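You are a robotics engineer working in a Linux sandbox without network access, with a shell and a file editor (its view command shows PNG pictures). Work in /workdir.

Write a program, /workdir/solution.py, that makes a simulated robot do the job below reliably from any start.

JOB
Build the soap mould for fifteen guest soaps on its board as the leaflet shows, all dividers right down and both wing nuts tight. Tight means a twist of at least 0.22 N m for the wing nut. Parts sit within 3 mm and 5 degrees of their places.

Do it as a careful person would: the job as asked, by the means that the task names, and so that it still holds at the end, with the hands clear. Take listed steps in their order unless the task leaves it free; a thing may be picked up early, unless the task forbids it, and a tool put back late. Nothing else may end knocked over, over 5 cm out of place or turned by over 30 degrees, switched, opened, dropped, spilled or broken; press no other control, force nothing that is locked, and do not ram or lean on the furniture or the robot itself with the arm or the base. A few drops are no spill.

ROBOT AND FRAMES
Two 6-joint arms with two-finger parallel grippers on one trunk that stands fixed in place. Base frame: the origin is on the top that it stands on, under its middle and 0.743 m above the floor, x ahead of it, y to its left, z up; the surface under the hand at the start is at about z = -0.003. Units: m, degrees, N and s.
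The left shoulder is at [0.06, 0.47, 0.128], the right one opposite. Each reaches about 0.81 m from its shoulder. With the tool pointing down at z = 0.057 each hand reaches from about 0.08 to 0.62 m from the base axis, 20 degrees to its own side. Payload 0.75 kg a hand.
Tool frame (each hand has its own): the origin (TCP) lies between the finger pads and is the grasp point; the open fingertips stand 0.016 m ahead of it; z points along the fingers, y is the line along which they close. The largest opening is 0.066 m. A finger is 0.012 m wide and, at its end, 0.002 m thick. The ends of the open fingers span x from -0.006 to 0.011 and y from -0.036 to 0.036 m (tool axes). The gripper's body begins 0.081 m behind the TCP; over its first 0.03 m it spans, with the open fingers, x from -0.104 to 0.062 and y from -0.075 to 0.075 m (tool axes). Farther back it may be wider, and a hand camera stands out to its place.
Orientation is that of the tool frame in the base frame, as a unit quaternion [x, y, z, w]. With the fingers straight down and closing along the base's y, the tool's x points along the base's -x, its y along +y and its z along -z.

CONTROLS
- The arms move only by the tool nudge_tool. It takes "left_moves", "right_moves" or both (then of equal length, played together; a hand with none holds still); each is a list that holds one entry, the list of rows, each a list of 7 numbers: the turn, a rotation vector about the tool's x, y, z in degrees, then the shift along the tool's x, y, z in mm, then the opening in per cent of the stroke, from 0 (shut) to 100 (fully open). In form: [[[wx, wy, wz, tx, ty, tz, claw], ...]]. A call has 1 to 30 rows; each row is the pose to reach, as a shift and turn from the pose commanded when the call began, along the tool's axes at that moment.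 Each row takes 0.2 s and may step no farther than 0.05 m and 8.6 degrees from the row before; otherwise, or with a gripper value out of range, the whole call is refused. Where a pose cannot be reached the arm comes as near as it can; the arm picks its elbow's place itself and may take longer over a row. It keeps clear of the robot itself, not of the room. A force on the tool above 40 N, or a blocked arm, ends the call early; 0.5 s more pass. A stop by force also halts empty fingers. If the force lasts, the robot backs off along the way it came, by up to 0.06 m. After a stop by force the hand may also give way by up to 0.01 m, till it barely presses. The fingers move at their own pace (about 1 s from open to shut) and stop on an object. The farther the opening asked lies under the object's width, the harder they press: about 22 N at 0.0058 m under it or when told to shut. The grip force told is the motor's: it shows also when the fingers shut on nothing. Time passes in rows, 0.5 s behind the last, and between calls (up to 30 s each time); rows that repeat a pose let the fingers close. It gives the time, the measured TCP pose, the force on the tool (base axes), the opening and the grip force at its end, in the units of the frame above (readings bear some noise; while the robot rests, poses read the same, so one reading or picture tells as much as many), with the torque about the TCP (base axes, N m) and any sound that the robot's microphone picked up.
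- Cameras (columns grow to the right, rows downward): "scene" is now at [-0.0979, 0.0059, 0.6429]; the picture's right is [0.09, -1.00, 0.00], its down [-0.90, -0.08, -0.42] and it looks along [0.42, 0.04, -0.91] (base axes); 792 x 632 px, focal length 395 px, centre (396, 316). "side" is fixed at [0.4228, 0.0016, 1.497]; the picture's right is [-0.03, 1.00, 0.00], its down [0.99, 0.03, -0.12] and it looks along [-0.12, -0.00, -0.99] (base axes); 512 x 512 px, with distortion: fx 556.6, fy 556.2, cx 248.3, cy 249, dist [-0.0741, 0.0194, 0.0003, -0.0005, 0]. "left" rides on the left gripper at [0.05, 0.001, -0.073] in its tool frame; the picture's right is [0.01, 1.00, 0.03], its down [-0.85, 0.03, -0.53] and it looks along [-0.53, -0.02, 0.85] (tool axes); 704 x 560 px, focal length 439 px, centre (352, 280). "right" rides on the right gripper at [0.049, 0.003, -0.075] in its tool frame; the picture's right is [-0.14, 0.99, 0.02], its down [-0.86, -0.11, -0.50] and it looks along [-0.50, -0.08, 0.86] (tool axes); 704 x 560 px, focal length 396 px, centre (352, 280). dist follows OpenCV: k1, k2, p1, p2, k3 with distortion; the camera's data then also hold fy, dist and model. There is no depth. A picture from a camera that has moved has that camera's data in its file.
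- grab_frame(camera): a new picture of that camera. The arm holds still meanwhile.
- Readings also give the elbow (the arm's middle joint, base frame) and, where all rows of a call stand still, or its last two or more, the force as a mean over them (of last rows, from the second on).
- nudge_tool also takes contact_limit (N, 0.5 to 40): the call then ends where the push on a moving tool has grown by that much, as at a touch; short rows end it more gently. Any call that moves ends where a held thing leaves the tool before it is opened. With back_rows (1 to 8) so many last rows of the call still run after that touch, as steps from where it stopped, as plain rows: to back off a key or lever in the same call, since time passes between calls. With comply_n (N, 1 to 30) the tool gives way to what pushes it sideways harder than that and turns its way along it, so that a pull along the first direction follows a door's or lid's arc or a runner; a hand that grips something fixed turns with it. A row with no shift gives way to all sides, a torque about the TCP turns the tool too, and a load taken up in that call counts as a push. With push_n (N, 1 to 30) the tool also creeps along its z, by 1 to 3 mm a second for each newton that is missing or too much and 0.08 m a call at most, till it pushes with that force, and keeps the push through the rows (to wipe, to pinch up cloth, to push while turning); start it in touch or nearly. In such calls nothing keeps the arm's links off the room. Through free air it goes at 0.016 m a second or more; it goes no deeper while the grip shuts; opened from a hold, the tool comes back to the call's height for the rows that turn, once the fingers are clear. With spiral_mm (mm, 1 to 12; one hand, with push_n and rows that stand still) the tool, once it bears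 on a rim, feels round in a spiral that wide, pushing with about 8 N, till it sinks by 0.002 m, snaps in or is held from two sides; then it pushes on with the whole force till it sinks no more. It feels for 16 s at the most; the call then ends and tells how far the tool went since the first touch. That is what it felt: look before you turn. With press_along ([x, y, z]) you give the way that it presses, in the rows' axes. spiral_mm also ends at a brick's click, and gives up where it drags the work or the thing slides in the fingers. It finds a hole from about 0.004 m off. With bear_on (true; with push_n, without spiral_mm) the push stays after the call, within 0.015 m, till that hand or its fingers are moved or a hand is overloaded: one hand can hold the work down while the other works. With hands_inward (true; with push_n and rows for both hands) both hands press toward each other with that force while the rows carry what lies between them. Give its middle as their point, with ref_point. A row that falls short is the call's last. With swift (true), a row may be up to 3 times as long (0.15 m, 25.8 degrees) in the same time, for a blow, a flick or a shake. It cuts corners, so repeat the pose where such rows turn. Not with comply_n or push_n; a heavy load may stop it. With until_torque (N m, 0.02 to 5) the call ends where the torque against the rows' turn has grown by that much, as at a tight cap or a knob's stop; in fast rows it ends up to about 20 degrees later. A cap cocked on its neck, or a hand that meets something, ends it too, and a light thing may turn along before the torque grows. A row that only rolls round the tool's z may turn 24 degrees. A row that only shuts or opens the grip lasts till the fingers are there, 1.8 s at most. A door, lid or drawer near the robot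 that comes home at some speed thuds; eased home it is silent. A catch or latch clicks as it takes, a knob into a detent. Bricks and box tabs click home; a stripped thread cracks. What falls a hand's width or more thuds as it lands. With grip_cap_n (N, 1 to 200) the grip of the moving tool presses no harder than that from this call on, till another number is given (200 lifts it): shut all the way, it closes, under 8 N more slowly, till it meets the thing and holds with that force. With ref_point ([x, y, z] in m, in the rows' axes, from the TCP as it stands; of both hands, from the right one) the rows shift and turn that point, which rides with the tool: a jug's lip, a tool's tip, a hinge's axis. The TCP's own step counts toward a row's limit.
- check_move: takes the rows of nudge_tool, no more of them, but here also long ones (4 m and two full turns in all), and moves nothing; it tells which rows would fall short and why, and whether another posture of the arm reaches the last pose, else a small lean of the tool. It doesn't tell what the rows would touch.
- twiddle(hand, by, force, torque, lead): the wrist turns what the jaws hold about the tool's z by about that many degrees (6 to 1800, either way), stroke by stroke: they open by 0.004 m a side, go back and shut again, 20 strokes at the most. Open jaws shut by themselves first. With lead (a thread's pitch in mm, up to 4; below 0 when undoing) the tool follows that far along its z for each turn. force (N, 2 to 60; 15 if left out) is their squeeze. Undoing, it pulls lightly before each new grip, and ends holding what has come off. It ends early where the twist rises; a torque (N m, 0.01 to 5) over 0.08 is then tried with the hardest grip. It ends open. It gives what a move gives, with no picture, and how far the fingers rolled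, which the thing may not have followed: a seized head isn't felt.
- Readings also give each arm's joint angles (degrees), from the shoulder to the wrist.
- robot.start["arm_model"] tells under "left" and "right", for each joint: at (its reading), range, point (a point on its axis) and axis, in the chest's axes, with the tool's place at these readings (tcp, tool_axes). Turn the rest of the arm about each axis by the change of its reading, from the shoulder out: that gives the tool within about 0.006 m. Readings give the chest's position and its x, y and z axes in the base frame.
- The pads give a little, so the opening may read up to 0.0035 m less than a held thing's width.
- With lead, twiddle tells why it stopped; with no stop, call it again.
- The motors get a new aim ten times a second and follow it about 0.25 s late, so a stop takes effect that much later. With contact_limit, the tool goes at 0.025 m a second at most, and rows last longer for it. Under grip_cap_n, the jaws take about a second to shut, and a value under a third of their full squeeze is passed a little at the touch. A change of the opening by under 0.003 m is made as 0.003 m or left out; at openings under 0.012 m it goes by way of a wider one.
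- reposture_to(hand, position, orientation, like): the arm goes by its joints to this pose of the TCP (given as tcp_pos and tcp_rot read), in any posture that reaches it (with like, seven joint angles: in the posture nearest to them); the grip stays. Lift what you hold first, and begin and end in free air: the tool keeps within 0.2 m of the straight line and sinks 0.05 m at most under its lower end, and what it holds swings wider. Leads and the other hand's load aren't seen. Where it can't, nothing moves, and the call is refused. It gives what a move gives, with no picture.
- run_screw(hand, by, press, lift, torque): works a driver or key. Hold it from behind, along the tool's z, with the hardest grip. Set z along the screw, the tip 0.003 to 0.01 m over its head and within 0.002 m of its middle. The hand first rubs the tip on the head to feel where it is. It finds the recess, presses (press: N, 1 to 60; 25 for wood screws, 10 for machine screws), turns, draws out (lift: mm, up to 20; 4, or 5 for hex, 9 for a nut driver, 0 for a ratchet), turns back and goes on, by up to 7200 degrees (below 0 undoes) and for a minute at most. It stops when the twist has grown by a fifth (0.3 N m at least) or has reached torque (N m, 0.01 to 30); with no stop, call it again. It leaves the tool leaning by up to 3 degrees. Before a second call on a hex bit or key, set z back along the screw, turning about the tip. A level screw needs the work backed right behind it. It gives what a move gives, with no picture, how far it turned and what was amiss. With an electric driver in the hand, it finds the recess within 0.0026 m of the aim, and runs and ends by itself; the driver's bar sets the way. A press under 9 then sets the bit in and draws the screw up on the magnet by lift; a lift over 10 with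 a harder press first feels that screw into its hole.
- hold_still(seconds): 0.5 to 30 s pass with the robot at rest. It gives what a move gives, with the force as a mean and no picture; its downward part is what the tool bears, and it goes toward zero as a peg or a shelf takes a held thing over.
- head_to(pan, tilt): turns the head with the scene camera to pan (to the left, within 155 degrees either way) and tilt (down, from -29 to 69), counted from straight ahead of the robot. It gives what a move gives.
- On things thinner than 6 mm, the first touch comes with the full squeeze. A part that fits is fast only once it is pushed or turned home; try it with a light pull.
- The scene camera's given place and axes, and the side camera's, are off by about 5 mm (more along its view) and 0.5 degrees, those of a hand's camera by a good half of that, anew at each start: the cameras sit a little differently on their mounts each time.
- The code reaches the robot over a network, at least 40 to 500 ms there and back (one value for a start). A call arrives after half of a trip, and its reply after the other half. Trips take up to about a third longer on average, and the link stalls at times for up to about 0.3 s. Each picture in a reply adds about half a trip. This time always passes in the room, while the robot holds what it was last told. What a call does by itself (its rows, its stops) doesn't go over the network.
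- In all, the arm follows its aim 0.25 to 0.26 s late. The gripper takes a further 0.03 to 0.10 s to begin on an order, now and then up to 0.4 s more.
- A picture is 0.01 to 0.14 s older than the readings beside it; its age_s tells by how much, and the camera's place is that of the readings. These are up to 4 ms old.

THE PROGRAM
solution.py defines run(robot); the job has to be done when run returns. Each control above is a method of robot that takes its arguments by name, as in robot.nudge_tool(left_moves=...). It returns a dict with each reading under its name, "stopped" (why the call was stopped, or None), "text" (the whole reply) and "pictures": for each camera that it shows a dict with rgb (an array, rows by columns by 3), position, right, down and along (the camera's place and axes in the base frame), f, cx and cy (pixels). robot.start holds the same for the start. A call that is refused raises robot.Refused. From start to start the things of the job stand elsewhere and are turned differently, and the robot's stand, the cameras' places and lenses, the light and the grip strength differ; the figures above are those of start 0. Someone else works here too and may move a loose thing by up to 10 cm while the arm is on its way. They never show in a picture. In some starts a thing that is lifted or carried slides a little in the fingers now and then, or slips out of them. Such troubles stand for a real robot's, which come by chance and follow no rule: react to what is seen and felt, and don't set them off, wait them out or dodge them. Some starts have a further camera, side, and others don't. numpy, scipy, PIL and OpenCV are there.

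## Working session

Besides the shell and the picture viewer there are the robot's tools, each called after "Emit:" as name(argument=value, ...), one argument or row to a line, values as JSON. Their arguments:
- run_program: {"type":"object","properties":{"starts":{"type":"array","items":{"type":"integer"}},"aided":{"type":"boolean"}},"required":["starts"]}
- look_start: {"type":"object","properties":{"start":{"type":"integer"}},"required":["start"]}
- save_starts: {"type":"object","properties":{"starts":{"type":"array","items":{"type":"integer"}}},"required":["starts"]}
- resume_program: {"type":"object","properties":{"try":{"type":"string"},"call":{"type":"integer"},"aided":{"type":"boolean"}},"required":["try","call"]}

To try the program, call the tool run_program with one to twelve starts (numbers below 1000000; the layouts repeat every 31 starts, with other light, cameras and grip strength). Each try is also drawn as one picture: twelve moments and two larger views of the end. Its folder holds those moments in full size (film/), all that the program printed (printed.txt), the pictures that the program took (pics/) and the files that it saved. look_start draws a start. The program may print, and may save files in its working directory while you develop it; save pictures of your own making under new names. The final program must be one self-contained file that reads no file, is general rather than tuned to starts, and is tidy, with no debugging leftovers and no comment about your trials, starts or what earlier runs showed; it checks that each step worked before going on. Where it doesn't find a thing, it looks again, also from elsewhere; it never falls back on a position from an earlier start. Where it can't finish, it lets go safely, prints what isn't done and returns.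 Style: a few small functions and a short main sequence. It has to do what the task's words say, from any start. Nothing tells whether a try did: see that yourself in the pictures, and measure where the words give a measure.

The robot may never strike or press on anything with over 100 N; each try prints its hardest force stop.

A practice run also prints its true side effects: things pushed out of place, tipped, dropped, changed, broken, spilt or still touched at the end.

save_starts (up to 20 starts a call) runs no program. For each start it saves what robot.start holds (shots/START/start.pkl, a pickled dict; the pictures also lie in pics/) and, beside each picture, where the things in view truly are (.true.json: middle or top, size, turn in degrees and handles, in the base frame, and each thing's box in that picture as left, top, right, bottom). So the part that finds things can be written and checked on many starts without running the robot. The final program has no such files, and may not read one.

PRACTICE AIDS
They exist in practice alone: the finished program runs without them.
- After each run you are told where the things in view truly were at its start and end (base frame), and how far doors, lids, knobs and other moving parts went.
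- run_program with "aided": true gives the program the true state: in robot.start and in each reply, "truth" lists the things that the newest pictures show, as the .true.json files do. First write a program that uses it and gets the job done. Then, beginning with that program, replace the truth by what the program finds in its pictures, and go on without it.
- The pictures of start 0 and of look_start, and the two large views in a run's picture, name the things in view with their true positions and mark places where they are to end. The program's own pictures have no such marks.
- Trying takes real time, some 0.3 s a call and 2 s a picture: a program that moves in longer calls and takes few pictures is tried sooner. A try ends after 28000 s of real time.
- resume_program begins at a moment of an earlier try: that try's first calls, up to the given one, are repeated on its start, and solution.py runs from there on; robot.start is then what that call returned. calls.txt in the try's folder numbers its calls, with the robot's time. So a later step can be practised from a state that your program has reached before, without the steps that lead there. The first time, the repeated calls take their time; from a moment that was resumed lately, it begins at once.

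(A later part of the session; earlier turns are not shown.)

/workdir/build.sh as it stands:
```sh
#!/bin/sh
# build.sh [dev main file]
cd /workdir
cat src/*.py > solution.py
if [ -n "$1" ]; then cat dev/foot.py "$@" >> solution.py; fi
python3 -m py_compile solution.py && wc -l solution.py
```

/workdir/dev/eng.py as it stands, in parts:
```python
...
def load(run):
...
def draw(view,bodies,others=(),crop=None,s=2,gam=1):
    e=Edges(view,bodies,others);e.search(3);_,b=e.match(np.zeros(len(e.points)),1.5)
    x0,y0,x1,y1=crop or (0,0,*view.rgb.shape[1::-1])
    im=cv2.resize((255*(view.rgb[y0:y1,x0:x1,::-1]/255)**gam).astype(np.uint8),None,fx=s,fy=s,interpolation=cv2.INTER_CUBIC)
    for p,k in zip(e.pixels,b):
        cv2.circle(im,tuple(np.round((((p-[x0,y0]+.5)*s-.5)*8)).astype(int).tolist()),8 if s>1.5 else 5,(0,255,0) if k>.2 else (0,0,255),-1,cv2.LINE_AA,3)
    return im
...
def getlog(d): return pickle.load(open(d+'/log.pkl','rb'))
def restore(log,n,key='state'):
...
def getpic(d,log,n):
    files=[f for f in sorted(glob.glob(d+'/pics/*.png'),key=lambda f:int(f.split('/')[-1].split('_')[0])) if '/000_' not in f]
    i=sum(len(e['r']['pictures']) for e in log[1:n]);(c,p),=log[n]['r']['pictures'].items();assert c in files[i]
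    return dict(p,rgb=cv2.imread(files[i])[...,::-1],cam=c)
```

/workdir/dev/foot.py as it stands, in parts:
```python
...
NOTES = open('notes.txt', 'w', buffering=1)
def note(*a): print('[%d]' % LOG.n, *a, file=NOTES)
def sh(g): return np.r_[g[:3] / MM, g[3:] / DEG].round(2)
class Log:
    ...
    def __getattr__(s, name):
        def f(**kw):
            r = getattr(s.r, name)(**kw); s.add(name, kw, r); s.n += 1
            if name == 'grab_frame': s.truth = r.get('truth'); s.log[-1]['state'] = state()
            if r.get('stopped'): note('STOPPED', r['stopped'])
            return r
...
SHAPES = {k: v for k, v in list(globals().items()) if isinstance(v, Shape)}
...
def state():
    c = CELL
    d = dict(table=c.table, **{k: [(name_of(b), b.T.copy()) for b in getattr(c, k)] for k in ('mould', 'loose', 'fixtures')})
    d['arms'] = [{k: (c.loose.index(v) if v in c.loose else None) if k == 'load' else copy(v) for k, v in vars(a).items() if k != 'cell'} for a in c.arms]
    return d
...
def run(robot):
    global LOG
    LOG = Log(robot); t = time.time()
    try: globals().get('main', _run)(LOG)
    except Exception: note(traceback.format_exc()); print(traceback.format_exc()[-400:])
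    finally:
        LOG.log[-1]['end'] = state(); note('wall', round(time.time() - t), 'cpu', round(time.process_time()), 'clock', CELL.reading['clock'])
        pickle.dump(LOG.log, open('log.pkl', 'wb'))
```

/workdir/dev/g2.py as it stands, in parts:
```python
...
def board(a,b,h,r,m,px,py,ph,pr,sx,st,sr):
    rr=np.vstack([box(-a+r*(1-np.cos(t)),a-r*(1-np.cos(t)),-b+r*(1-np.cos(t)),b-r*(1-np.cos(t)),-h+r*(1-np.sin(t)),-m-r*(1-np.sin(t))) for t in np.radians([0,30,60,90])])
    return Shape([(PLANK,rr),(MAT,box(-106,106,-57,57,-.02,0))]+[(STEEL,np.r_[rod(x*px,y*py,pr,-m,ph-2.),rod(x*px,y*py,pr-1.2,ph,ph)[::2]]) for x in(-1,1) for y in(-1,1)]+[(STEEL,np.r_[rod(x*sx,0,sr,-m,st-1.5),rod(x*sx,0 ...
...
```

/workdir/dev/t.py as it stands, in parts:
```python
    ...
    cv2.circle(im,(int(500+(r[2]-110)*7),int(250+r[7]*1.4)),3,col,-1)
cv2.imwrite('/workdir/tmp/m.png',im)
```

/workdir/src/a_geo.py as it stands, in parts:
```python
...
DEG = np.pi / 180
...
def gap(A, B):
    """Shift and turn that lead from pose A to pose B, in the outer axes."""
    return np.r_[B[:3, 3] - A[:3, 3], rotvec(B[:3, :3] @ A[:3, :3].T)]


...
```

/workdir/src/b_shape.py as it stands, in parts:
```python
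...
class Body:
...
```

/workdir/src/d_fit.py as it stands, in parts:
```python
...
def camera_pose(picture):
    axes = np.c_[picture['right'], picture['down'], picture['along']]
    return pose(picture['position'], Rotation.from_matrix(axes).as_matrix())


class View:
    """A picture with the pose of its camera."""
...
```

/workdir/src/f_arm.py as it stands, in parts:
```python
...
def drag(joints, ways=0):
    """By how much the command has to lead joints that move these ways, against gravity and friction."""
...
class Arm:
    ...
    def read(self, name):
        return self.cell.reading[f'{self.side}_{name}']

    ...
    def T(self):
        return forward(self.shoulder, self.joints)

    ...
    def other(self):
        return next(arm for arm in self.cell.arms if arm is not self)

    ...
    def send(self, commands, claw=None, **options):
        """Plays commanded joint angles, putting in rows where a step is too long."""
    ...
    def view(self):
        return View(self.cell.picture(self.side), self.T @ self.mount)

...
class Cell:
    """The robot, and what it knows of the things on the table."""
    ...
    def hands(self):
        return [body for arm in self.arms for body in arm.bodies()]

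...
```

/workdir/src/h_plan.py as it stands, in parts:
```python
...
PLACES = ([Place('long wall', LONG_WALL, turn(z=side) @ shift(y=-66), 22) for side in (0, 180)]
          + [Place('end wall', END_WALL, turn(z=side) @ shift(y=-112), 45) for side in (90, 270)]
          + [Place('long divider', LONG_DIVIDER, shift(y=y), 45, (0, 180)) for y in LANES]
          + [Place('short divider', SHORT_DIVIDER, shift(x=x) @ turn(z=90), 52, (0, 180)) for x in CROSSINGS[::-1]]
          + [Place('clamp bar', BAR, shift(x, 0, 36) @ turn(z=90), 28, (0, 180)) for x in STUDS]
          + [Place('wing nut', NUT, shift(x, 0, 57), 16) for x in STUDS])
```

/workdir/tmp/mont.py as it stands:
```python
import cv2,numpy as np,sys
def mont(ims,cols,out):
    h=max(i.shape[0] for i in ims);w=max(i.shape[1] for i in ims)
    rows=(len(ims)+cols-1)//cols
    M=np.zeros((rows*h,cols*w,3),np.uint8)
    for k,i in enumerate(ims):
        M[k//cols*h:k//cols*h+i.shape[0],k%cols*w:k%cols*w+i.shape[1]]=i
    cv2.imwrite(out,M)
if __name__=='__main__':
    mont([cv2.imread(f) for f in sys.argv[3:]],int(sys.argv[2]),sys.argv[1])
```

Emit:
run_program(
  starts=[0,4],
)

```text
start 0: the program ran to its end; ended at 679 s after 245 calls; force stops 0; side effects: none; picture: runs/011_start0/film.png
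truly, at the start (base frame, m): long wall middle [0.265, 0.217, 0.019], turned -2.0 degrees; end wall middle [0.42, 0.001, 0.019], turned 78.0 degrees; long wall middle [0.339, 0.278, 0.019], turned 10.0 degrees; end wall middle [0.413, -0.164, 0.019], turned 31.0 degrees; long divider middle [0.316, -0.226, 0.027], turned 1.0 degrees; long divider middle [0.316, -0.262, 0.027], turned 1.0 degrees; short divider middle [0.317, -0.298, 0.027], turned 1.0 degrees; short divider middle [0.318, -0.334, 0.027], turned 1.0 degrees; short divider middle [0.318, -0.37, 0.027], turned 1.0 degrees; short divider middle [0.319, -0.406, 0.027], turned 1.0 degrees; clamp bar middle [0.364, 0.357, 0.007], turned 95.0 degrees; clamp bar middle [0.308, 0.469, 0.007], turned 76.0 degrees; wing nut middle [0.111, 0.342, 0.003], turned -139.0 degrees; wing nut middle [0.186, 0.316, 0.003], turned 96.0 degrees; leaflet middle [0.618, 0.03, 0.129], turned -85.0 degrees; cornflower jar middle [0.603, -0.378, 0.053], turned -115.0 degrees
truly, at the end (base frame, m): long wall middle [0.352, -0.001, 0.035], turned -89.0 degrees; end wall middle [0.283, 0.11, 0.035], turned 1.0 degrees; long wall middle [0.22, -0.003, 0.035], turned 91.0 degrees; end wall middle [0.29, -0.113, 0.035], turned -179.0 degrees; long divider middle [0.316, -0.226, 0.027], turned 1.0 degrees; long divider middle [0.316, -0.262, 0.027], turned 1.0 degrees; short divider middle [0.317, -0.298, 0.027], turned 1.0 degrees; short divider middle [0.318, -0.334, 0.027], turned 1.0 degrees; short divider middle [0.318, -0.37, 0.027], turned 1.0 degrees; short divider middle [0.319, -0.406, 0.027], turned 1.0 degrees; clamp bar middle [0.364, 0.357, 0.007], turned 95.0 degrees; clamp bar middle [0.308, 0.469, 0.007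], turned 76.0 degrees; wing nut middle [0.111, 0.342, 0.003], turned -139.0 degrees; wing nut middle [0.186, 0.316, 0.003], turned 96.0 degrees; cornflower jar middle [0.603, -0.378, 0.053], turned -115.0 degrees; leaflet middle [0.618, 0.03, 0.129], turned -85.0 degrees
~~~~~~~^^^^^
  File "solution.py", line 1234, in main
    fetch(cell, place); cell.picture('scene'); note('READY')
    ~~~~~^^^^^^^^^^^^^
  File "solution.py", line 1171, in fetch
    take(arm, part, grasp, width)
    ~~~~^^^^^^^^^^^^^^^^^^^^^^^^^
  File "solution.py", line 1030, in take
    raise Trouble('the part is no longer where it was')
<run_path>.Trouble: the part is no longer where it was

start 4: the program ran to its end; ended at 708 s after 263 calls; force stops 0; side effects: mould long0 is still touched; picture: runs/011_start4/film.png
truly, at the start (base frame, m): long wall middle [0.085, 0.29, 0.021], turned 14.0 degrees; end wall middle [0.514, -0.142, 0.021], turned 92.0 degrees; long wall middle [0.129, 0.102, 0.021], turned -174.0 degrees; end wall middle [0.458, -0.192, 0.021], turned -54.0 degrees; long divider middle [0.351, -0.291, 0.028], turned 6.0 degrees; long divider middle [0.355, -0.327, 0.028], turned 6.0 degrees; short divider middle [0.359, -0.362, 0.028], turned 6.0 degrees; short divider middle [0.362, -0.398, 0.028], turned 6.0 degrees; short divider middle [0.369, -0.433, 0.028], turned 6.0 degrees; short divider middle [0.342, -0.471, 0.028], turned 6.0 degrees; clamp bar middle [0.362, 0.218, 0.009], turned -83.0 degrees; clamp bar middle [0.351, 0.407, 0.009], turned -100.0 degrees; wing nut middle [0.242, 0.232, 0.005], turned 27.0 degrees; wing nut middle [0.231, 0.385, 0.005], turned 60.0 degrees; leaflet middle [0.629, 0.045, 0.131], turned -86.0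 degrees
truly, at the end (base frame, m): long wall middle [0.237, -0.076, 0.037], turned 96.0 degrees; end wall middle [0.316, -0.18, 0.037], turned -174.0 degrees; long wall middle [0.369, -0.062, 0.037], turned -84.0 degrees; end wall middle [0.291, 0.043, 0.037], turned 6.0 degrees; long divider middle [0.323, -0.066, 0.084], turned 96.0 degrees; long divider middle [0.355, -0.327, 0.028], turned 6.0 degrees; short divider middle [0.359, -0.362, 0.028], turned 6.0 degrees; short divider middle [0.362, -0.398, 0.028], turned 6.0 degrees; short divider middle [0.369, -0.433, 0.028], turned 6.0 degrees; short divider middle [0.342, -0.471, 0.028], turned 6.0 degrees; clamp bar middle [0.362, 0.218, 0.009], turned -83.0 degrees; clamp bar middle [0.351, 0.407, 0.009], turned -100.0 degrees; wing nut middle [0.242, 0.232, 0.005], turned 27.0 degrees; wing nut middle [0.231, 0.385, 0.005], turned 60.0 degrees; leaflet middle [0.629, 0.045, 0.131], turned -86.0 degrees
 try: globals().get('main', _run)(LOG)
         ~~~~~~~~~~~~~~~~~~~~~~~~~~~^^^^^
  File "solution.py", line 1234, in main
    fetch(cell, place); cell.picture('scene'); note('READY')
    ~~~~~^^^^^^^^^^^^^
  File "solution.py", line 1175, in fetch
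    insert(arm, place, T)
    ~~~~~~^^^^^^^^^^^^^^^
  File "solution.py", line 1132, in insert
    raise Trouble('blocked')
<run_path>.Trouble: blocked
```

```bash
cd /workdir && cat runs/011_start*/notes.txt | sed 's/  */ /g; s/np.float64//g'
```

```text
[53] READY
[55] PLAN long wall [('left', (0.0), 0)]
[60] at grasp [ 0.19 0.59 0.53 -0.01 0.04 0.09]
[61] held 17.6 18.0 21.3
[67] regrip [(0.92), (0.93)] [-0.12 0.19 -1.1 -0.48 -0.17 -0.17]
[67] gauge [0.86 0.93] moved [-0.63 0.18 0.76 0.06 0.44 0.26] hand [-0.94 0.93 -0.13 0.23 -0.08 0.13]
[70] aligned 2 [ 0.14 0.15 -3.33 -0.08 -0.03 -0. ] h -5.900318044548477
[72] regrip [(0.93), (0.92)] [-0.14 -0.13 0.22 0.13 -0.22 0.09]
[72] gauge [0.84 0.96] moved [ 0.18 0.23 -0.23 0.18 -0.18 -0.02] hand [ 0.07 -0.18 0.04 0.11 0.02 -0.08]
[88] aligned 14 [ 0.7 -0.22 3.59 -0.07 0.03 -0.09] h -3.07810213884524
[90] regrip [(0.89), (0.89)] [ 0.19 -0.13 0.3 0.15 0.68 -0.04]
[90] gauge [0.83 0.93] moved [ 0.27 -0.53 -0.27 -0.74 -0.26 0.12] hand [ 0.12 -0.16 -0.34 -0.01 -0.03 0.05]
[98] aligned 7 [-0.14 0.15 2.46 0.38 -0.4 0.12] h -1.2586914245517957
[99] entered 9.475733814731486 [-1. 1.1 12.52 1.28 0.39 -0.07]
[101] down [-0.44 -0.27 -0.91 -0.43 -0.13 -0.1 ] [11.8, -18.5, 5.0]
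[103] regrip [(0.91), (0.91)] [-0.04 0.19 -0.28 0.08 -0.52 0.02]
[103] gauge [0.84 0.92] moved [-0.14 0.12 0.36 0.45 0.02 0.05] hand [-0.11 -0.47 0.55 0.01 -0.01 -0.02]
[103] seen down [-0.58 -0.15 -0.54 0.02 -0.11 -0.06]
[107] READY
[111] PLAN long wall [('left', (0.0), 0)]
[118] at grasp [-0.92 0.77 0.32 0.06 0.2 -0.03]
[119] held 17.6 18.0 21.8
[125] regrip [(0.96), (0.96)] [-0.74 -1.74 -1.2 0.07 -0.21 0.01]
[125] gauge [0.89 0.97 0.96] moved [-1.83 -0.78 1.09 -0.2 0.03 -0.01] hand [-0.6 -0.5 0.98 -0.08 0.27 0.01]
[133] aligned 7 [ 0.05 0.01 -3.17 -0.26 0.11 0.08] h -4.205947695109673
[135] regrip [(0.96), (0.96)] [-0.09 0.13 -0.23 0.08 0.16 -0.04]
[135] gauge [0.88 0.96 0.96] moved [ 0.18 -0.02 0.26 0.15 0.15 0.03] hand [ 0.32 0.22 0.45 0.07 -0.4 0.02]
[148] aligned 12 [-0.31 0.03 3.26 0.32 -0.22 -0.04] h 1.065370588197688
[150] regrip [(0.96), (0.96)] [ 0.03 -0.19 0.24 -0.05 -0.25 0.01]
[150] gauge [0.86 0.96 0.96] moved [-0.13 -0.08 -0.21 -0.26 -0.02 -0.01] hand [-0.2 0.05 -0.18 -0.09 -0.13 -0.01]
[155] aligned 5 [ 0.01 0.13 0.38 0.16 -0.31 -0.06] h 0.5620275047978143
[156] entered 8.625419321384042 [-0.57 0.62 13.37 1.03 0.1 -0.1 ]
[158] down [-0.69 -1.12 -1.14 -0.11 0.18 -0.1 ] [1.7, -3.7, 21.5]
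[160] regrip [(0.96), (0.96)] [ 0.44 0.09 -1.21 -0.32 -0.03 -0.11]
[160] gauge [0.89 0.93 0.95] moved [ 0.1 0.92 0.98 0.04 -0.31 0.05] hand [-0. 0.27 0.25 0.12 -0.14 -0.05]
[160] seen down [-0.59 -0.2 -0.16 -0.07 -0.13 -0.05]
[164] READY
[167] PLAN end wall [('left', (-0.02), 15)]
[173] at grasp [-0.67 -1.48 -0.81 -0.02 0.02 -0.23]
[174] held 11.5 12.0 22.2
[180] regrip [(0.79), (0.79)] [-2.07 1.02 -0.69 -0.23 0.58 0.12]
[180] gauge [0.75 0.97 0.96 0.92] moved [0.74 0.59 0.97 0.39 0.4 0.02] hand [ 0.68 -0.17 0.9 -0.34 -0.02 -0.05]
[180] seat [ 0.03 0.58 -0.18 0.73 0.48 -0. ]
[183] aligned 2 [-0.08 -0.08 -2.27 -0.02 -0.21 0.01] h -1.2752724968633637
[185] regrip [(0.85), (0.85)] [-0.49 0.32 -0.05 -0.03 -0.4 0.31]
[185] gauge [0.77 0.99 0.96 0.88] moved [-0.41 0.14 0.26 -0.07 0.2 -0.01] hand [-0.04 0.19 -0.26 -0.01 -0.17 0.01]
[185] seat [ 0.1 0.56 -0.18 0.66 0.4 -0.01]
[188] aligned 3 [-0.03 0.14 -2.18 -0.07 -0.11 0.03] h -0.9485980839241611
[190] regrip [(0.82), (0.82)] [-0.67 -0.03 0.36 -0.16 -0.58 0.37]
[190] gauge [0.75 0.91 0.93 0.89] moved [-0.22 -0.16 -0.19 0.14 -0.02 -0.16] hand [-0.23 -0.28 -0.21 -0.01 -0.03 -0.03]
[190] seat [ 0.04 0.53 -0.18 0.53 0.37 -0.03]
[191] aligned 1 [-0.16 -0.12 -1.78 0.12 -0.31 -0.04] h -1.2623567160806246
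[192] entered 7.34814886177714 [-1.03 0.84 37.65 0.64 0.22 -0.04]
[194] down [-0.72 -0.58 -0.66 -0.45 0.18 -0.04] [4.4, -1.2, 21.2]
[196] regrip [(0.8), (0.8)] [-1.33 0.53 0.37 -0.94 -0.64 0.07]
[196] gauge [0.76 0.93 0.94 0.92] moved [ 0.05 0.37 0.54 0.58 -0.15 -0.09] hand [-0.01 0.16 0.31 -0.22 0.1 -0.05]
[196] seen down [-0.67 -0.2 -0.12 0.12 0.03 -0.13]
[200] READY
[203] PLAN end wall [('right', (-0.02), 15)]
[208] at grasp [ 0.22 0.12 -1.29 -0.02 0. 0.02]
[209] held 11.5 12.0 21.5
[215] regrip [(0.99), (0.99)] [-0.62 -0.09 -1.5 -0.66 -0.05 0.4 ]
[215] gauge [0.87 0.81 0.83 0.9 0. ] moved [-0.46 -0.11 1.25 -0.98 0.04 -0.23] hand [-0.54 0.37 1.07 0.03 0.01 -0.04]
[215] seat [ 0.35 -0.28 -0.03 -0.13 -0.39 0.04]
[216] aligned 0 [ 0.08 0.13 -0.96 0.15 -0.12 -0.04] h 1.593938054698596
[218] regrip [(0.85), (0.85)] [-0.78 0.97 0.27 0.3 -0.29 0.44]
[218] gauge [0.79 0.81 0.76 0.9 0. ] moved [ 0.05 -0.45 -0.18 -0.03 -0.01 -0.03] hand [ 0.07 -0.4 -0.2 -0.01 0.11 -0.05]
[218] seat [ 0.45 -0.39 -0.07 -0.31 -0.36 -0.02]
[221] aligned 3 [ 0.1 0.07 -2.02 0.29 0.02 0.01] h 0.6867473752252273
[223] regrip [(0.86), (0.86)] [-1.13 0.85 0.49 0.43 -0.29 0.43]
[223] gauge [0.81 0.81 0.76 0.9 0. ] moved [-0.28 -0.2 -0.4 0.17 0.09 -0.06] hand [-0.23 -0.27 -0.35 0.08 0.03 -0.05]
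[223] seat [ 0.35 -0.44 -0.1 -0.34 -0.3 -0.07]
[228] aligned 4 [-0.06 0.06 0.87 -0.15 -0.19 -0.01] h 3.862367551767068
[229] entered 5.414623956054797 [-0.11 -0.71 39.59 -0.94 0.05 0.01]
[231] down [ 0.98 1.05 -0.62 0.26 -0.2 -0.03] [-0.9, 1.9, 21.1]
[233] regrip [(0.92), (0.88)] [ 0.6 0.19 -0.76 -0.1 0.19 -0.14]
[233] gauge [0.83 0.7 0.81 0.96 0. ] moved [ 0.28 -0.53 0.75 -0.64 0.02 -0.22] hand [ 0.35 -0.09 0.4 0.07 0.12 0.01]
[233] seen down [ 1.26 0.52 0.12 -0.38 -0.18 -0.25]
[237] READY
[243] PLAN long divider [('right', (0.0), 0)]
[245] Traceback (most recent call last):
 File "solution.py", line 1221, in run
 try: globals().get('main', _run)(LOG)
 ~~~~~~~~~~~~~~~~~~~~~~~~~~~^^^^^
 File "solution.py", line 1234, in main
 fetch(cell, place); cell.picture('scene'); note('READY')
 ~~~~~^^^^^^^^^^^^^
 File "solution.py", line 1171, in fetch
 take(arm, part, grasp, width)
 ~~~~^^^^^^^^^^^^^^^^^^^^^^^^^
 File "solution.py", line 1030, in take
 raise Trouble('the part is no longer where it was')
<run_path>.Trouble: the part is no longer where it was

[245] wall 601 cpu 77 clock 678.9
[55] READY
[57] PLAN long wall [('left', (0.0), -15)]
[62] at grasp [-0.63 0.23 0.04 0.02 -0.15 0.01]
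[63] held 17.4 18.0 31.4
[69] regrip [(0.91), (0.91)] [-0.57 -0.58 -0.89 0.54 -0.05 -0.15]
[69] gauge [0.83 0.97] moved [ 0.69 0.87 0.73 0.08 -0.43 0.27] hand [-0.19 1.4 -0.84 0.18 0.02 0.08]
[77] aligned 7 [ 0.14 0.07 -1.29 -0.11 0.13 0. ] h -5.940220349570254
[79] regrip [(0.9), (0.9)] [ 0.32 0.08 0.26 0.07 -0.03 -0.02]
[79] gauge [0.84 0.98] moved [ 0.05 -0.27 -0.26 0.03 0.07 0.04] hand [-0.23 0.79 -1.14 0.08 -0.11 0.04]
[86] aligned 6 [ 0.15 0.15 -1.13 -0.08 0.12 0.05] h -7.81260937379263
[88] regrip [(0.86), (0.85)] [0.07 0.03 0.1 0.26 0.45 0.08]
[88] gauge [0.84 0.97] moved [ 0.22 -0.17 -0.2 -0.37 -0.23 0.06] hand [-0.06 0.44 -0.66 0.01 -0.1 -0.08]
[91] aligned 2 [ 0.16 0.07 0.57 0.12 -0.17 0.03] h -2.5691322098655607
[92] entered 5.250297329861944 [-0.03 0.97 16.75 0.68 0.17 -0.09]
[94] down [ 0.36 -0.12 -0.91 -0.27 0.34 0.07] [6.9, -9.7, 17.4]
[96] regrip [(0.86), (0.86)] [ 0.9 0.57 -0.76 0.25 -0.14 0.2 ]
[96] gauge [0.79 0.96] moved [-0.64 0.42 -0.32 0.47 -0.66 -0.15] hand [-0.03 -1.57 2.34 -0.14 0.06 0.01]
[96] seen down [-0.28 0.31 -1.23 0.2 -0.33 -0.08]
[100] READY
[103] PLAN long wall [('left', (0.0), 15)]
[108] at grasp [-0.54 0.14 0.26 -0.22 0.26 -0.26]
[109] held 17.4 18.0 31.3
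[115] regrip [(0.9), (0.9)] [-0.14 -0.11 -1.42 -0.7 -0.14 0.08]
[115] gauge [0.81 0.9 0.95] moved [ 0.09 0.14 1.57 0.06 -0.53 0.22] hand [ 0.72 -1.03 0.88 -0.21 -0.03 0.01]
[122] aligned 6 [-0.03 0.24 -0.89 -0.16 0.48 -0.03] h -5.1309233127323255
[124] regrip [(0.74), (0.75)] [-0.32 -0.3 0.35 0.01 -0.01 -0.18]
[124] gauge [0.77 0.86 0.94] moved [-0.02 -0.38 -0.55 0.01 0.06 0.14] hand [ 0.14 -0.82 -0.79 -0.04 -0.08 0.05]
[133] aligned 8 [-0.17 0.13 1.82 0.29 -0.39 0.1 ] h -0.690372483717009
[135] regrip [(0.75), (0.75)] [-0.01 -0.13 -0.42 0.16 -0.03 -0.05]
[135] gauge [0.76 0.84 0.95] moved [-0.13 0.05 0.27 -0.04 0.1 -0.04] hand [-0.05 0.02 0.27 0.05 0.02 -0.11]
[138] aligned 2 [ 0.11 0.22 -0.88 -0.03 0.1 0.01] h -3.2944214024264764
[139] entered 7.955783442957351 [-0.24 0.49 14.04 0.34 0.35 -0. ]
[141] down [-0.04 -0.49 -0.24 0.22 -0.02 -0.05] [1.6, -3.7, 18.4]
[143] regrip [(0.75), (0.3)] [ 0.21 -0.22 0.08 -0.15 -0.03 -0.15]
[143] gauge [0.8 0.85 0.94] moved [-0.06 -0.07 -0.36 -0.22 -0.05 0.04] hand [-0.16 0.36 -0.2 -0.05 -0.06 -0.07]
[143] seen down [-0.1 -0.56 -0.6 -0.01 -0.07 -0.01]
[147] READY
[150] PLAN end wall [('right', (0.02), -15)]
[155] at grasp [ 0.3 -0.07 -1.66 -0.18 0.13 -0.03]
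[156] held 11.4 12.0 31.1
[162] regrip [(0.8), (0.81)] [-2.14 -0.11 -0.96 -0.06 -0.31 -0.21]
[162] gauge [0.77 0.92 0.94 0.92] moved [ 1.25 0.31 1.91 -0.13 -0.46 0.24] hand [-0.59 0.2 2.59 0.2 0.06 -0.07]
[162] seat [-0.22 0.3 -0.03 0.39 0.06 0.01]
[163] aligned 0 [ 0.21 0.05 -3.86 0.2 0.25 0.05] h 0.8016772440587738
[165] regrip [(0.78), (0.78)] [ 0.08 -0.07 0.19 0.63 -0.02 -0.05]
[165] gauge [0.8 0.92 0.94 0.92] moved [-0.22 -0.25 0.2 -0.49 -0.28 -0.15] hand [ 0.48 0.16 -0.54 -0.27 0.17 -0.03]
[165] seat [-0.38 0.35 -0.01 0.47 0.11 0.02]
[170] aligned 5 [-0. -0. -0.13 -0.06 -0.13 0.08] h -1.6271350612856936
[172] regrip [(0.72), (0.32)] [-0.8 -0.6 0.72 -0.58 0.06 -0.05]
[172] gauge [0.74 0.91 0.94 0.93] moved [ 0.18 -0.04 -0.21 0.06 0.2 0.04] hand [ 0.16 -0.01 -0.03 -0.02 0.14 0.01]
[172] seat [-0.46 -0.2 -0. 0.65 -0.02 -0.07]
[175] aligned 3 [ 0.1 0.19 -0.06 0.15 0.29 -0.05] h -2.094884777327756
[176] entered 7.623220643821256 [ 0.59 -1.28 37.38 -0.62 0.42 -0.14]
[178] down [ 1.41 0.85 -0.46 0.16 -0.68 -0.01] [3.9, 13.8, 16.8]
[180] regrip [(0.68), (0.66)] [-0.25 -0.73 0.68 -0.64 -0.2 0.21]
[180] gauge [0.77 0.83 0.85 0.89] moved [-0.69 0.04 -0.31 0.77 0.27 -0.1 ] hand [-0.24 -0.81 -0.7 0.07 -0.25 0.04]
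[180] seen down [ 0.72 0.89 -0.77 0.93 -0.41 -0.11]
[184] READY
[188] PLAN end wall [('right', (0.02), -15)]
[193] at grasp [-0.45 -0.04 -0.08 -0.03 -0.18 0.15]
[194] held 11.4 12.0 31.2
[200] regrip [(0.9), (0.91)] [-1.29 -1.19 -1.68 0.01 -0.03 -0.07]
[200] gauge [0.82 0.97 0.94 0.71 0. ] moved [ 1.11 -0.44 1.54 -0.34 -0.18 -0.2 ] hand [ 0.85 0.41 -0.02 0.16 0.09 0.13]
[200] seat [ 0.38 0.55 -0.04 -0.17 0.44 -0.31]
[204] aligned 3 [ 0.12 0.13 -0.55 0.32 0.18 -0.13] h 1.6728489403577962
[206] regrip [(0.91), (0.91)] [-0.72 -0.34 0.22 -0.46 -0.04 -0.38]
[206] gauge [0.88 0.93 0.9 0.7 0. ] moved [-0.37 0.47 -0.07 0.84 -0.04 0.07] hand [-0.4 -0.14 0.23 0.23 -0.04 -0. ]
[206] seat [ 0.11 0.7 -0.02 -0.22 0.52 -0.22]
[212] aligned 5 [-0.1 -0. 1.64 -0.28 -0.04 -0.03] h 3.0447592071095806
[214] regrip [(0.91), (0.91)] [-0.87 -0.66 -0.01 0.22 -0.08 -0.32]
[214] gauge [0.88 0.95 0.91 0.72 0. ] moved [ 0.32 -0.42 0.01 -0.1 -0.13 0.21] hand [ 0.19 -0.24 0.02 0.03 0.06 0.06]
[214] seat [-0.01 0.75 -0.01 -0.22 0.57 -0.14]
[215] aligned 1 [ 0.02 -0.11 2.05 -0.41 -0.08 -0.15] h 3.2344263669094806
[216] entered 5.0832505185247285 [-0.23 -0.63 39.92 -0.93 0.44 -0.21]
[218] down [ 0.66 -0.05 -0.51 0.37 -0.12 -0.2 ] [5.9, 3.5, 22.3]
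[220] regrip [(0.9), (0.9)] [-0.99 -0.21 0.64 -0.35 0.29 -0.09]
[220] gauge [0.9 0.71 0.87 0.7 0. ] moved [-0.72 0.52 -0.12 0.45 0.44 0.14] hand [-0.41 0.19 -0.02 -0.02 0.05 -0.06]
[220] seen down [-0.06 0.47 -0.63 0.81 0.31 -0.06]
[224] READY
[228] PLAN long divider [('right', (0.0), 0)]
[233] at grasp [ 1.74 0.54 -0.25 0.09 -0.09 -0.13]
[234] held 1.9 3.0 30.6
[239] regrip [(0.74), (0.75)] [-2.43 0.32 -0.87 -0.32 0.27 0.17]
[239] gauge [0.7 0.64 0.84 0.65 1. 0.81] moved [-0.94 2.12 0.92 -0.13 0.12 -0.15] hand [-0.43 1.67 1.03 0.29 0.32 0.07]
[239] seat [-0.22 -0.91 0.02 -0.84 -0.22 -0.02]
[244] aligned 4 [ 0.21 -0.05 -1.97 0.31 0.28 0.06] h 0.2975951772017926
[246] regrip [(0.85), (0.85)] [ 0.3 0.3 0.09 -0.05 0.03 -0.19]
[246] gauge [0.78 0.62 0.82 0.75 0.98 0.71] moved [-0.34 -0.31 -0.04 0.02 0.06 0.16] hand [-0.39 0.31 0.02 0.03 -0.23 0.07]
[246] seat [-0.17 -1.14 0.01 -0.94 -0.08 -0.04]
[251] aligned 5 [-0.08 0. -2.93 0.35 0.31 -0.05] h -0.0519207036412464
[253] regrip [(0.87), (0.87)] [-0.01 0.17 0.06 0.04 0.01 0.02]
[253] gauge [0.79 0.66 0.81 0.73 0.98 0.67] moved [-0.11 0.04 -0.05 0.01 -0.03 -0.02] hand [-0.15 -0.02 0.13 0.04 -0.1 -0.01]
[253] seat [-0.17 -1.19 -0.01 -0.84 -0. -0.04]
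[261] aligned 7 [ 0.2 -0.21 1.84 -0.25 -0.21 0.01] h 3.010173244002802
[262] entered 1.64958875399347 [ 0.61 0.42 43.35 -0.4 -0.06 -0.09]
[263] Traceback (most recent call last):
 File "solution.py", line 1221, in run
 try: globals().get('main', _run)(LOG)
 ~~~~~~~~~~~~~~~~~~~~~~~~~~~^^^^^
 File "solution.py", line 1234, in main
 fetch(cell, place); cell.picture('scene'); note('READY')
 ~~~~~^^^^^^^^^^^^^
 File "solution.py", line 1175, in fetch
 insert(arm, place, T)
 ~~~~~~^^^^^^^^^^^^^^^
 File "solution.py", line 1132, in insert
 raise Trouble('blocked')
<run_path>.Trouble: blocked

[263] wall 651 cpu 81 clock 707.7
```

```bash
cd /workdir && cat > dev/v.py <<'E'
"""v.py run n... : pictures at calls n with the model as known at the next picture (+) or then"""
from eng import *
ims=[];S=float(os.environ.get('S',1))
for a in sys.argv[1:]:
    if '_' in a: d=glob.glob('/workdir/runs/%03d_start%s'%(int(a.split('_')[0]),a.split('_')[1]))[0];log=getlog(d);continue
    n=int(a.rstrip('+-'))
    while log[n]['name']!='grab_frame': n-=1
    p=getpic(d,log,n);c=restore(log,n,'after' if a[-1]=='+' else 'state')
    arm=next((x for x in c.arms if x.side==p['cam']),None)
    v=View(p,arm.T@arm.mount if arm else camera_pose(p))
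    im=p['rgb'][...,::-1].copy() if a[-1]=='-' else draw(v,c.mould+c.loose,c.hands(),s=1,gam=.8)
    cv2.putText(im,str(n),(5,20),0,.7,(0,255,255),2);ims.append(cv2.resize(im,None,fx=S,fy=S,interpolation=cv2.INTER_AREA))
mont(ims,min(len(ims),int(os.environ.get('C',2))),'/workdir/tmp/m.png')
E
python3 - <<'E'
s=open('/workdir/dev/foot.py').read()
s=s.replace('''            r = getattr(s.r, name)(**kw);''','''            for e in s.log[::-1]:
                if e['name'] != 'grab_frame': break
                e['after'] = state()
            r = getattr(s.r, name)(**kw);''')
s=s.replace("def note(*a): print('[%d]' % LOG.n, *a, file=NOTES)","""def fmt(x):
    if isinstance(x, (list, tuple, np.ndarray)): return '[' + ' '.join(map(fmt, x)) + ']'
    if isinstance(x, (float, np.floating)): return ('%.2f' % x if abs(x) < 1 else '%.1f' % x).replace('0.', '.', int(abs(x) < 1))
    return str(x)
def note(*a): print('%d:' % LOG.n, *map(fmt, a), file=NOTES)""")
s=s.replace("note(traceback.format_exc()); print(traceback.format_exc()[-400:])","note(traceback.format_exc()[-500:]); print(traceback.format_exc().splitlines()[-1])")
open('/workdir/dev/foot.py','w').write(s)
E
cd dev && python3 v.py 11_0 243 245 11_4 252 253
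```

```text
(no output)
```

View /workdir/tmp/m.png

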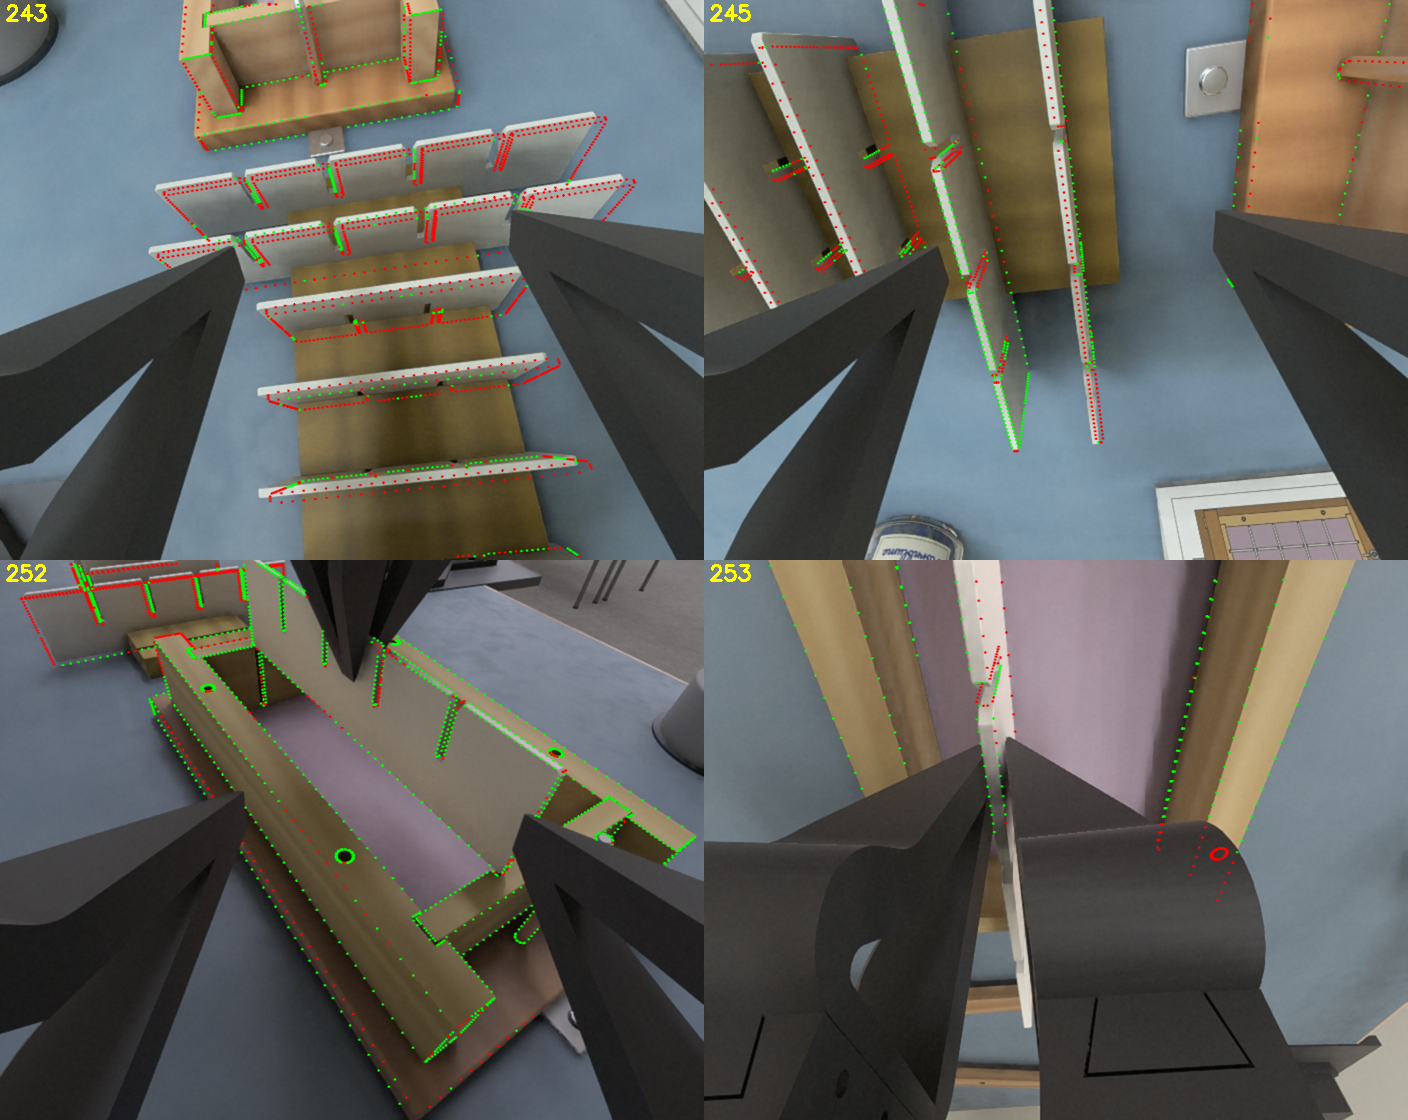

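```bash
cd /workdir && tail -3 runs/011_start4/calls.txt | cut -c1-150; cat > dev/res.py <<'E'
"""res.py run_start n : writes dev/state.py for resuming after call n (a grab_frame)"""
import sys,glob,pickle,base64,zlib
a=sys.argv[1];n=int(sys.argv[2])
d=glob.glob('/workdir/runs/%03d_start%s'%(int(a.split('_')[0]),a.split('_')[1]))[0];log=pickle.load(open(d+'/log.pkl','rb'))
last=next(e['r'] for e in log[n::-1] if 'left_tcp_pos' in e['r'])
st=log[n].get('after' if len(sys.argv)>3 else 'state')
open('/workdir/dev/state.py','w').write('STATE = %r\n'%base64.b64encode(zlib.compress(pickle.dumps((log[0]['r'],last,st,n)))))
E
cat >> dev/foot.py <<'E'
def resume(robot):
    import base64, zlib
    first, last, st, n = pickle.loads(zlib.decompress(base64.b64decode(STATE)))
    robot.start = first; robot.n = n; robot.log = [dict(name='start', r=first)] + [dict(name='none', r=dict(last, pictures={}))] * n
    c = Cell(robot); c.reading = last; c.table = st['table']
    for k in ('mould', 'loose', 'fixtures'): setattr(c, k, [Body(SHAPES[a], T) for a, T in st[k]])
    c.board = c.mould[0]
    for a, d in zip(c.arms, st['arms']):
        vars(a).update(d); a.load = None if d['load'] is None else c.loose[d['load']]
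    return c
E
python3 dev/res.py 11_4 263; cat > dev/m4.py <<'E'
def main(robot):
    cell = resume(robot); arm = next(a for a in cell.arms if a.load); part = arm.load
    goal = min((cell.board.T @ T for T in PLACES[4].poses), key=lambda T: norm(T - part.T))
    rel = lambda: sh(gap(np.eye(4), inv(goal) @ part.T))
    note(rel(), arm.read('force'), (arm.sent - arm.told_joints) / DEG, drag(arm.joints, 1) / DEG)
    c = arm.sent
    for k in range(6):
        amp = (.4 + .2 * k) * DEG
        rows = [c + amp * np.array([0, 0, 0, np.sin(i * 1.57), np.sin(i * 1.05), .8 * np.sin(i * 2.3)]) for i in range(12)] + [c] * 2
        arm.send(rows); note(k, rel(), arm.read('force'), (arm.sent - arm.told_joints) / DEG)
        if rel()[2] < 41: break
    arm.other.view()
E
./build.sh dev/state.py dev/m4.py
```

```text
261 705.9 s nudge_tool
262 707.7 s nudge_tool
263 707.8 s grab_frame
1255 solution.py
```

Emit:
resume_program(
  try="011_start4",
  call=263,
)

```text
start 4: the program ran to its end; ended at 711 s after 2 calls; force stops 0; side effects: mould long0 is still touched; picture: runs/012_start4/film.png
truly, at the start (base frame, m): long wall middle [0.085, 0.29, 0.021], turned 14.0 degrees; end wall middle [0.514, -0.142, 0.021], turned 92.0 degrees; long wall middle [0.129, 0.102, 0.021], turned -174.0 degrees; end wall middle [0.458, -0.192, 0.021], turned -54.0 degrees; long divider middle [0.351, -0.291, 0.028], turned 6.0 degrees; long divider middle [0.355, -0.327, 0.028], turned 6.0 degrees; short divider middle [0.359, -0.362, 0.028], turned 6.0 degrees; short divider middle [0.362, -0.398, 0.028], turned 6.0 degrees; short divider middle [0.369, -0.433, 0.028], turned 6.0 degrees; short divider middle [0.342, -0.471, 0.028], turned 6.0 degrees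; clamp bar middle [0.362, 0.218, 0.009], turned -83.0 degrees; clamp bar middle [0.351, 0.407, 0.009], turned -100.0 degrees; wing nut middle [0.242, 0.232, 0.005], turned 27.0 degrees; wing nut middle [0.231, 0.385, 0.005], turned 60.0 degrees; leaflet middle [0.629, 0.045, 0.131], turned -86.0 degrees
truly, at the end (base frame, m): long wall middle [0.237, -0.076, 0.037], turned 96.0 degrees; end wall middle [0.316, -0.18, 0.037], turned -174.0 degrees; long wall middle [0.369, -0.062, 0.037], turned -84.0 degrees; end wall middle [0.292, 0.043, 0.037], turned 6.0 degrees; long divider middle [0.323, -0.066, 0.08], turned 96.0 degrees; long divider middle [0.355, -0.327, 0.028], turned 6.0 degrees; short divider middle [0.359, -0.362, 0.028], turned 6.0 degrees; short divider middle [0.362, -0.398, 0.028], turned 6.0 degrees; short divider middle [0.369, -0.433, 0.028], turned 6.0 degrees; short divider middle [0.342, -0.471, 0.028], turned 6.0 degrees; clamp bar middle [0.362, 0.218, 0.009], turned -83.0 degrees; clamp bar middle [0.351, 0.407, 0.009], turned -100.0 degrees; wing nut middle [0.242, 0.232, 0.005], turned 27.0 degrees; wing nut middle [0.231, 0.385, 0.005], turned 60.0 degrees; leaflet middle [0.629, 0.045, 0.131], turned -86.0 degrees
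```

```bash
cd /workdir && ls runs | tail -2; cat runs/012*/notes.txt; ls runs/012*/pics
```

```text
011_start4
012_start4
263: [-.87 .06 43.4 .02 -.40 .23] [-2.8 -4.9 6.8] [.07 .18 -.28 .14 .08 -.06] [.15 -.22 .08 .17 .25 .18]
264: 0 [-.05 -.18 40.1 -.23 -.80 .39] [.80 .50 4.9] [.09 -.22 -.26 .18 -.00 .09]
265: wall 7 cpu 1 clock 711.2
305_left.json
305_left.png
307_left.json
307_left.png
```

```bash
cd /workdir && cat > dev/t.py <<'E'
from eng import *
for r in ('011_start0','011_start4'):
    log=getlog('/workdir/runs/'+r);R=[];ld=0
    for n,e in enumerate(log):
        d=e.get('drive')
        if not d: continue
        P=np.array([d['before'],*d['path']]);w=np.sign((P[-1]-P[-2]).round(5));op=e['r'][d['side']+'_opening']
        if e['r'][d['side']+'_tcp_pos'][2]<.062 and op<.02: continue
        R.append(np.r_[d['side']=='left',.016<op<.019,w,(d['after']-P[-1])/DEG,abs(P[-1]-P[-2])/DEG])
    R=np.array(R)
    for s in (0,1):
      for l in (0,1):
        m=(R[:,0]==s)&(R[:,1]==l)
        if m.any(): print(r,'RL'[s],'load' if l else '',' | '.join(' '.join('%+.2f(%.2f,%d)'%(R[k,8+j].mean(),R[k,8+j].std(),k.sum()) for k in (m&(R[:,2+j]==1),m&(R[:,2+j]==-1))) for j in (0,1,2,4)))
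E
cd dev; python3 t.py 2>/dev/null
```

```text
011_start0 R  -0.04(0.08,11) +0.02(0.15,7) | +0.04(0.28,15) +0.13(0.20,10) | +0.00(0.21,9) -0.04(0.37,10) | -0.00(0.18,9) +0.05(0.15,10)
011_start0 L  -0.05(0.11,11) -0.03(0.15,14) | +0.12(0.15,19) -0.08(0.22,11) | +0.06(0.19,13) +0.13(0.33,13) | +0.03(0.25,9) -0.11(0.18,17)
011_start0 L load +nan(nan,0) +nan(nan,0) | +0.36(0.10,9) +0.32(0.02,2) | +nan(nan,0) -0.09(0.10,2) | -0.01(0.11,2) +nan(nan,0)
011_start4 R  +0.09(0.03,14) +0.01(0.08,10) | -0.08(0.15,25) -0.00(0.17,14) | +0.07(0.18,12) +0.10(0.19,15) | +0.15(0.19,14) -0.15(0.17,13)
011_start4 L  -0.02(0.11,12) -0.06(0.09,11) | +0.05(0.28,11) +0.05(0.20,12) | +0.10(0.26,13) -0.08(0.24,10) | +0.10(0.19,10) -0.05(0.13,13)
011_start4 L load +nan(nan,0) +0.02(0.00,1) | +0.35(0.27,10) +0.07(0.17,2) | +nan(nan,0) +0.02(0.04,3) | +0.03(0.01,2) -0.36(0.00,1)
```

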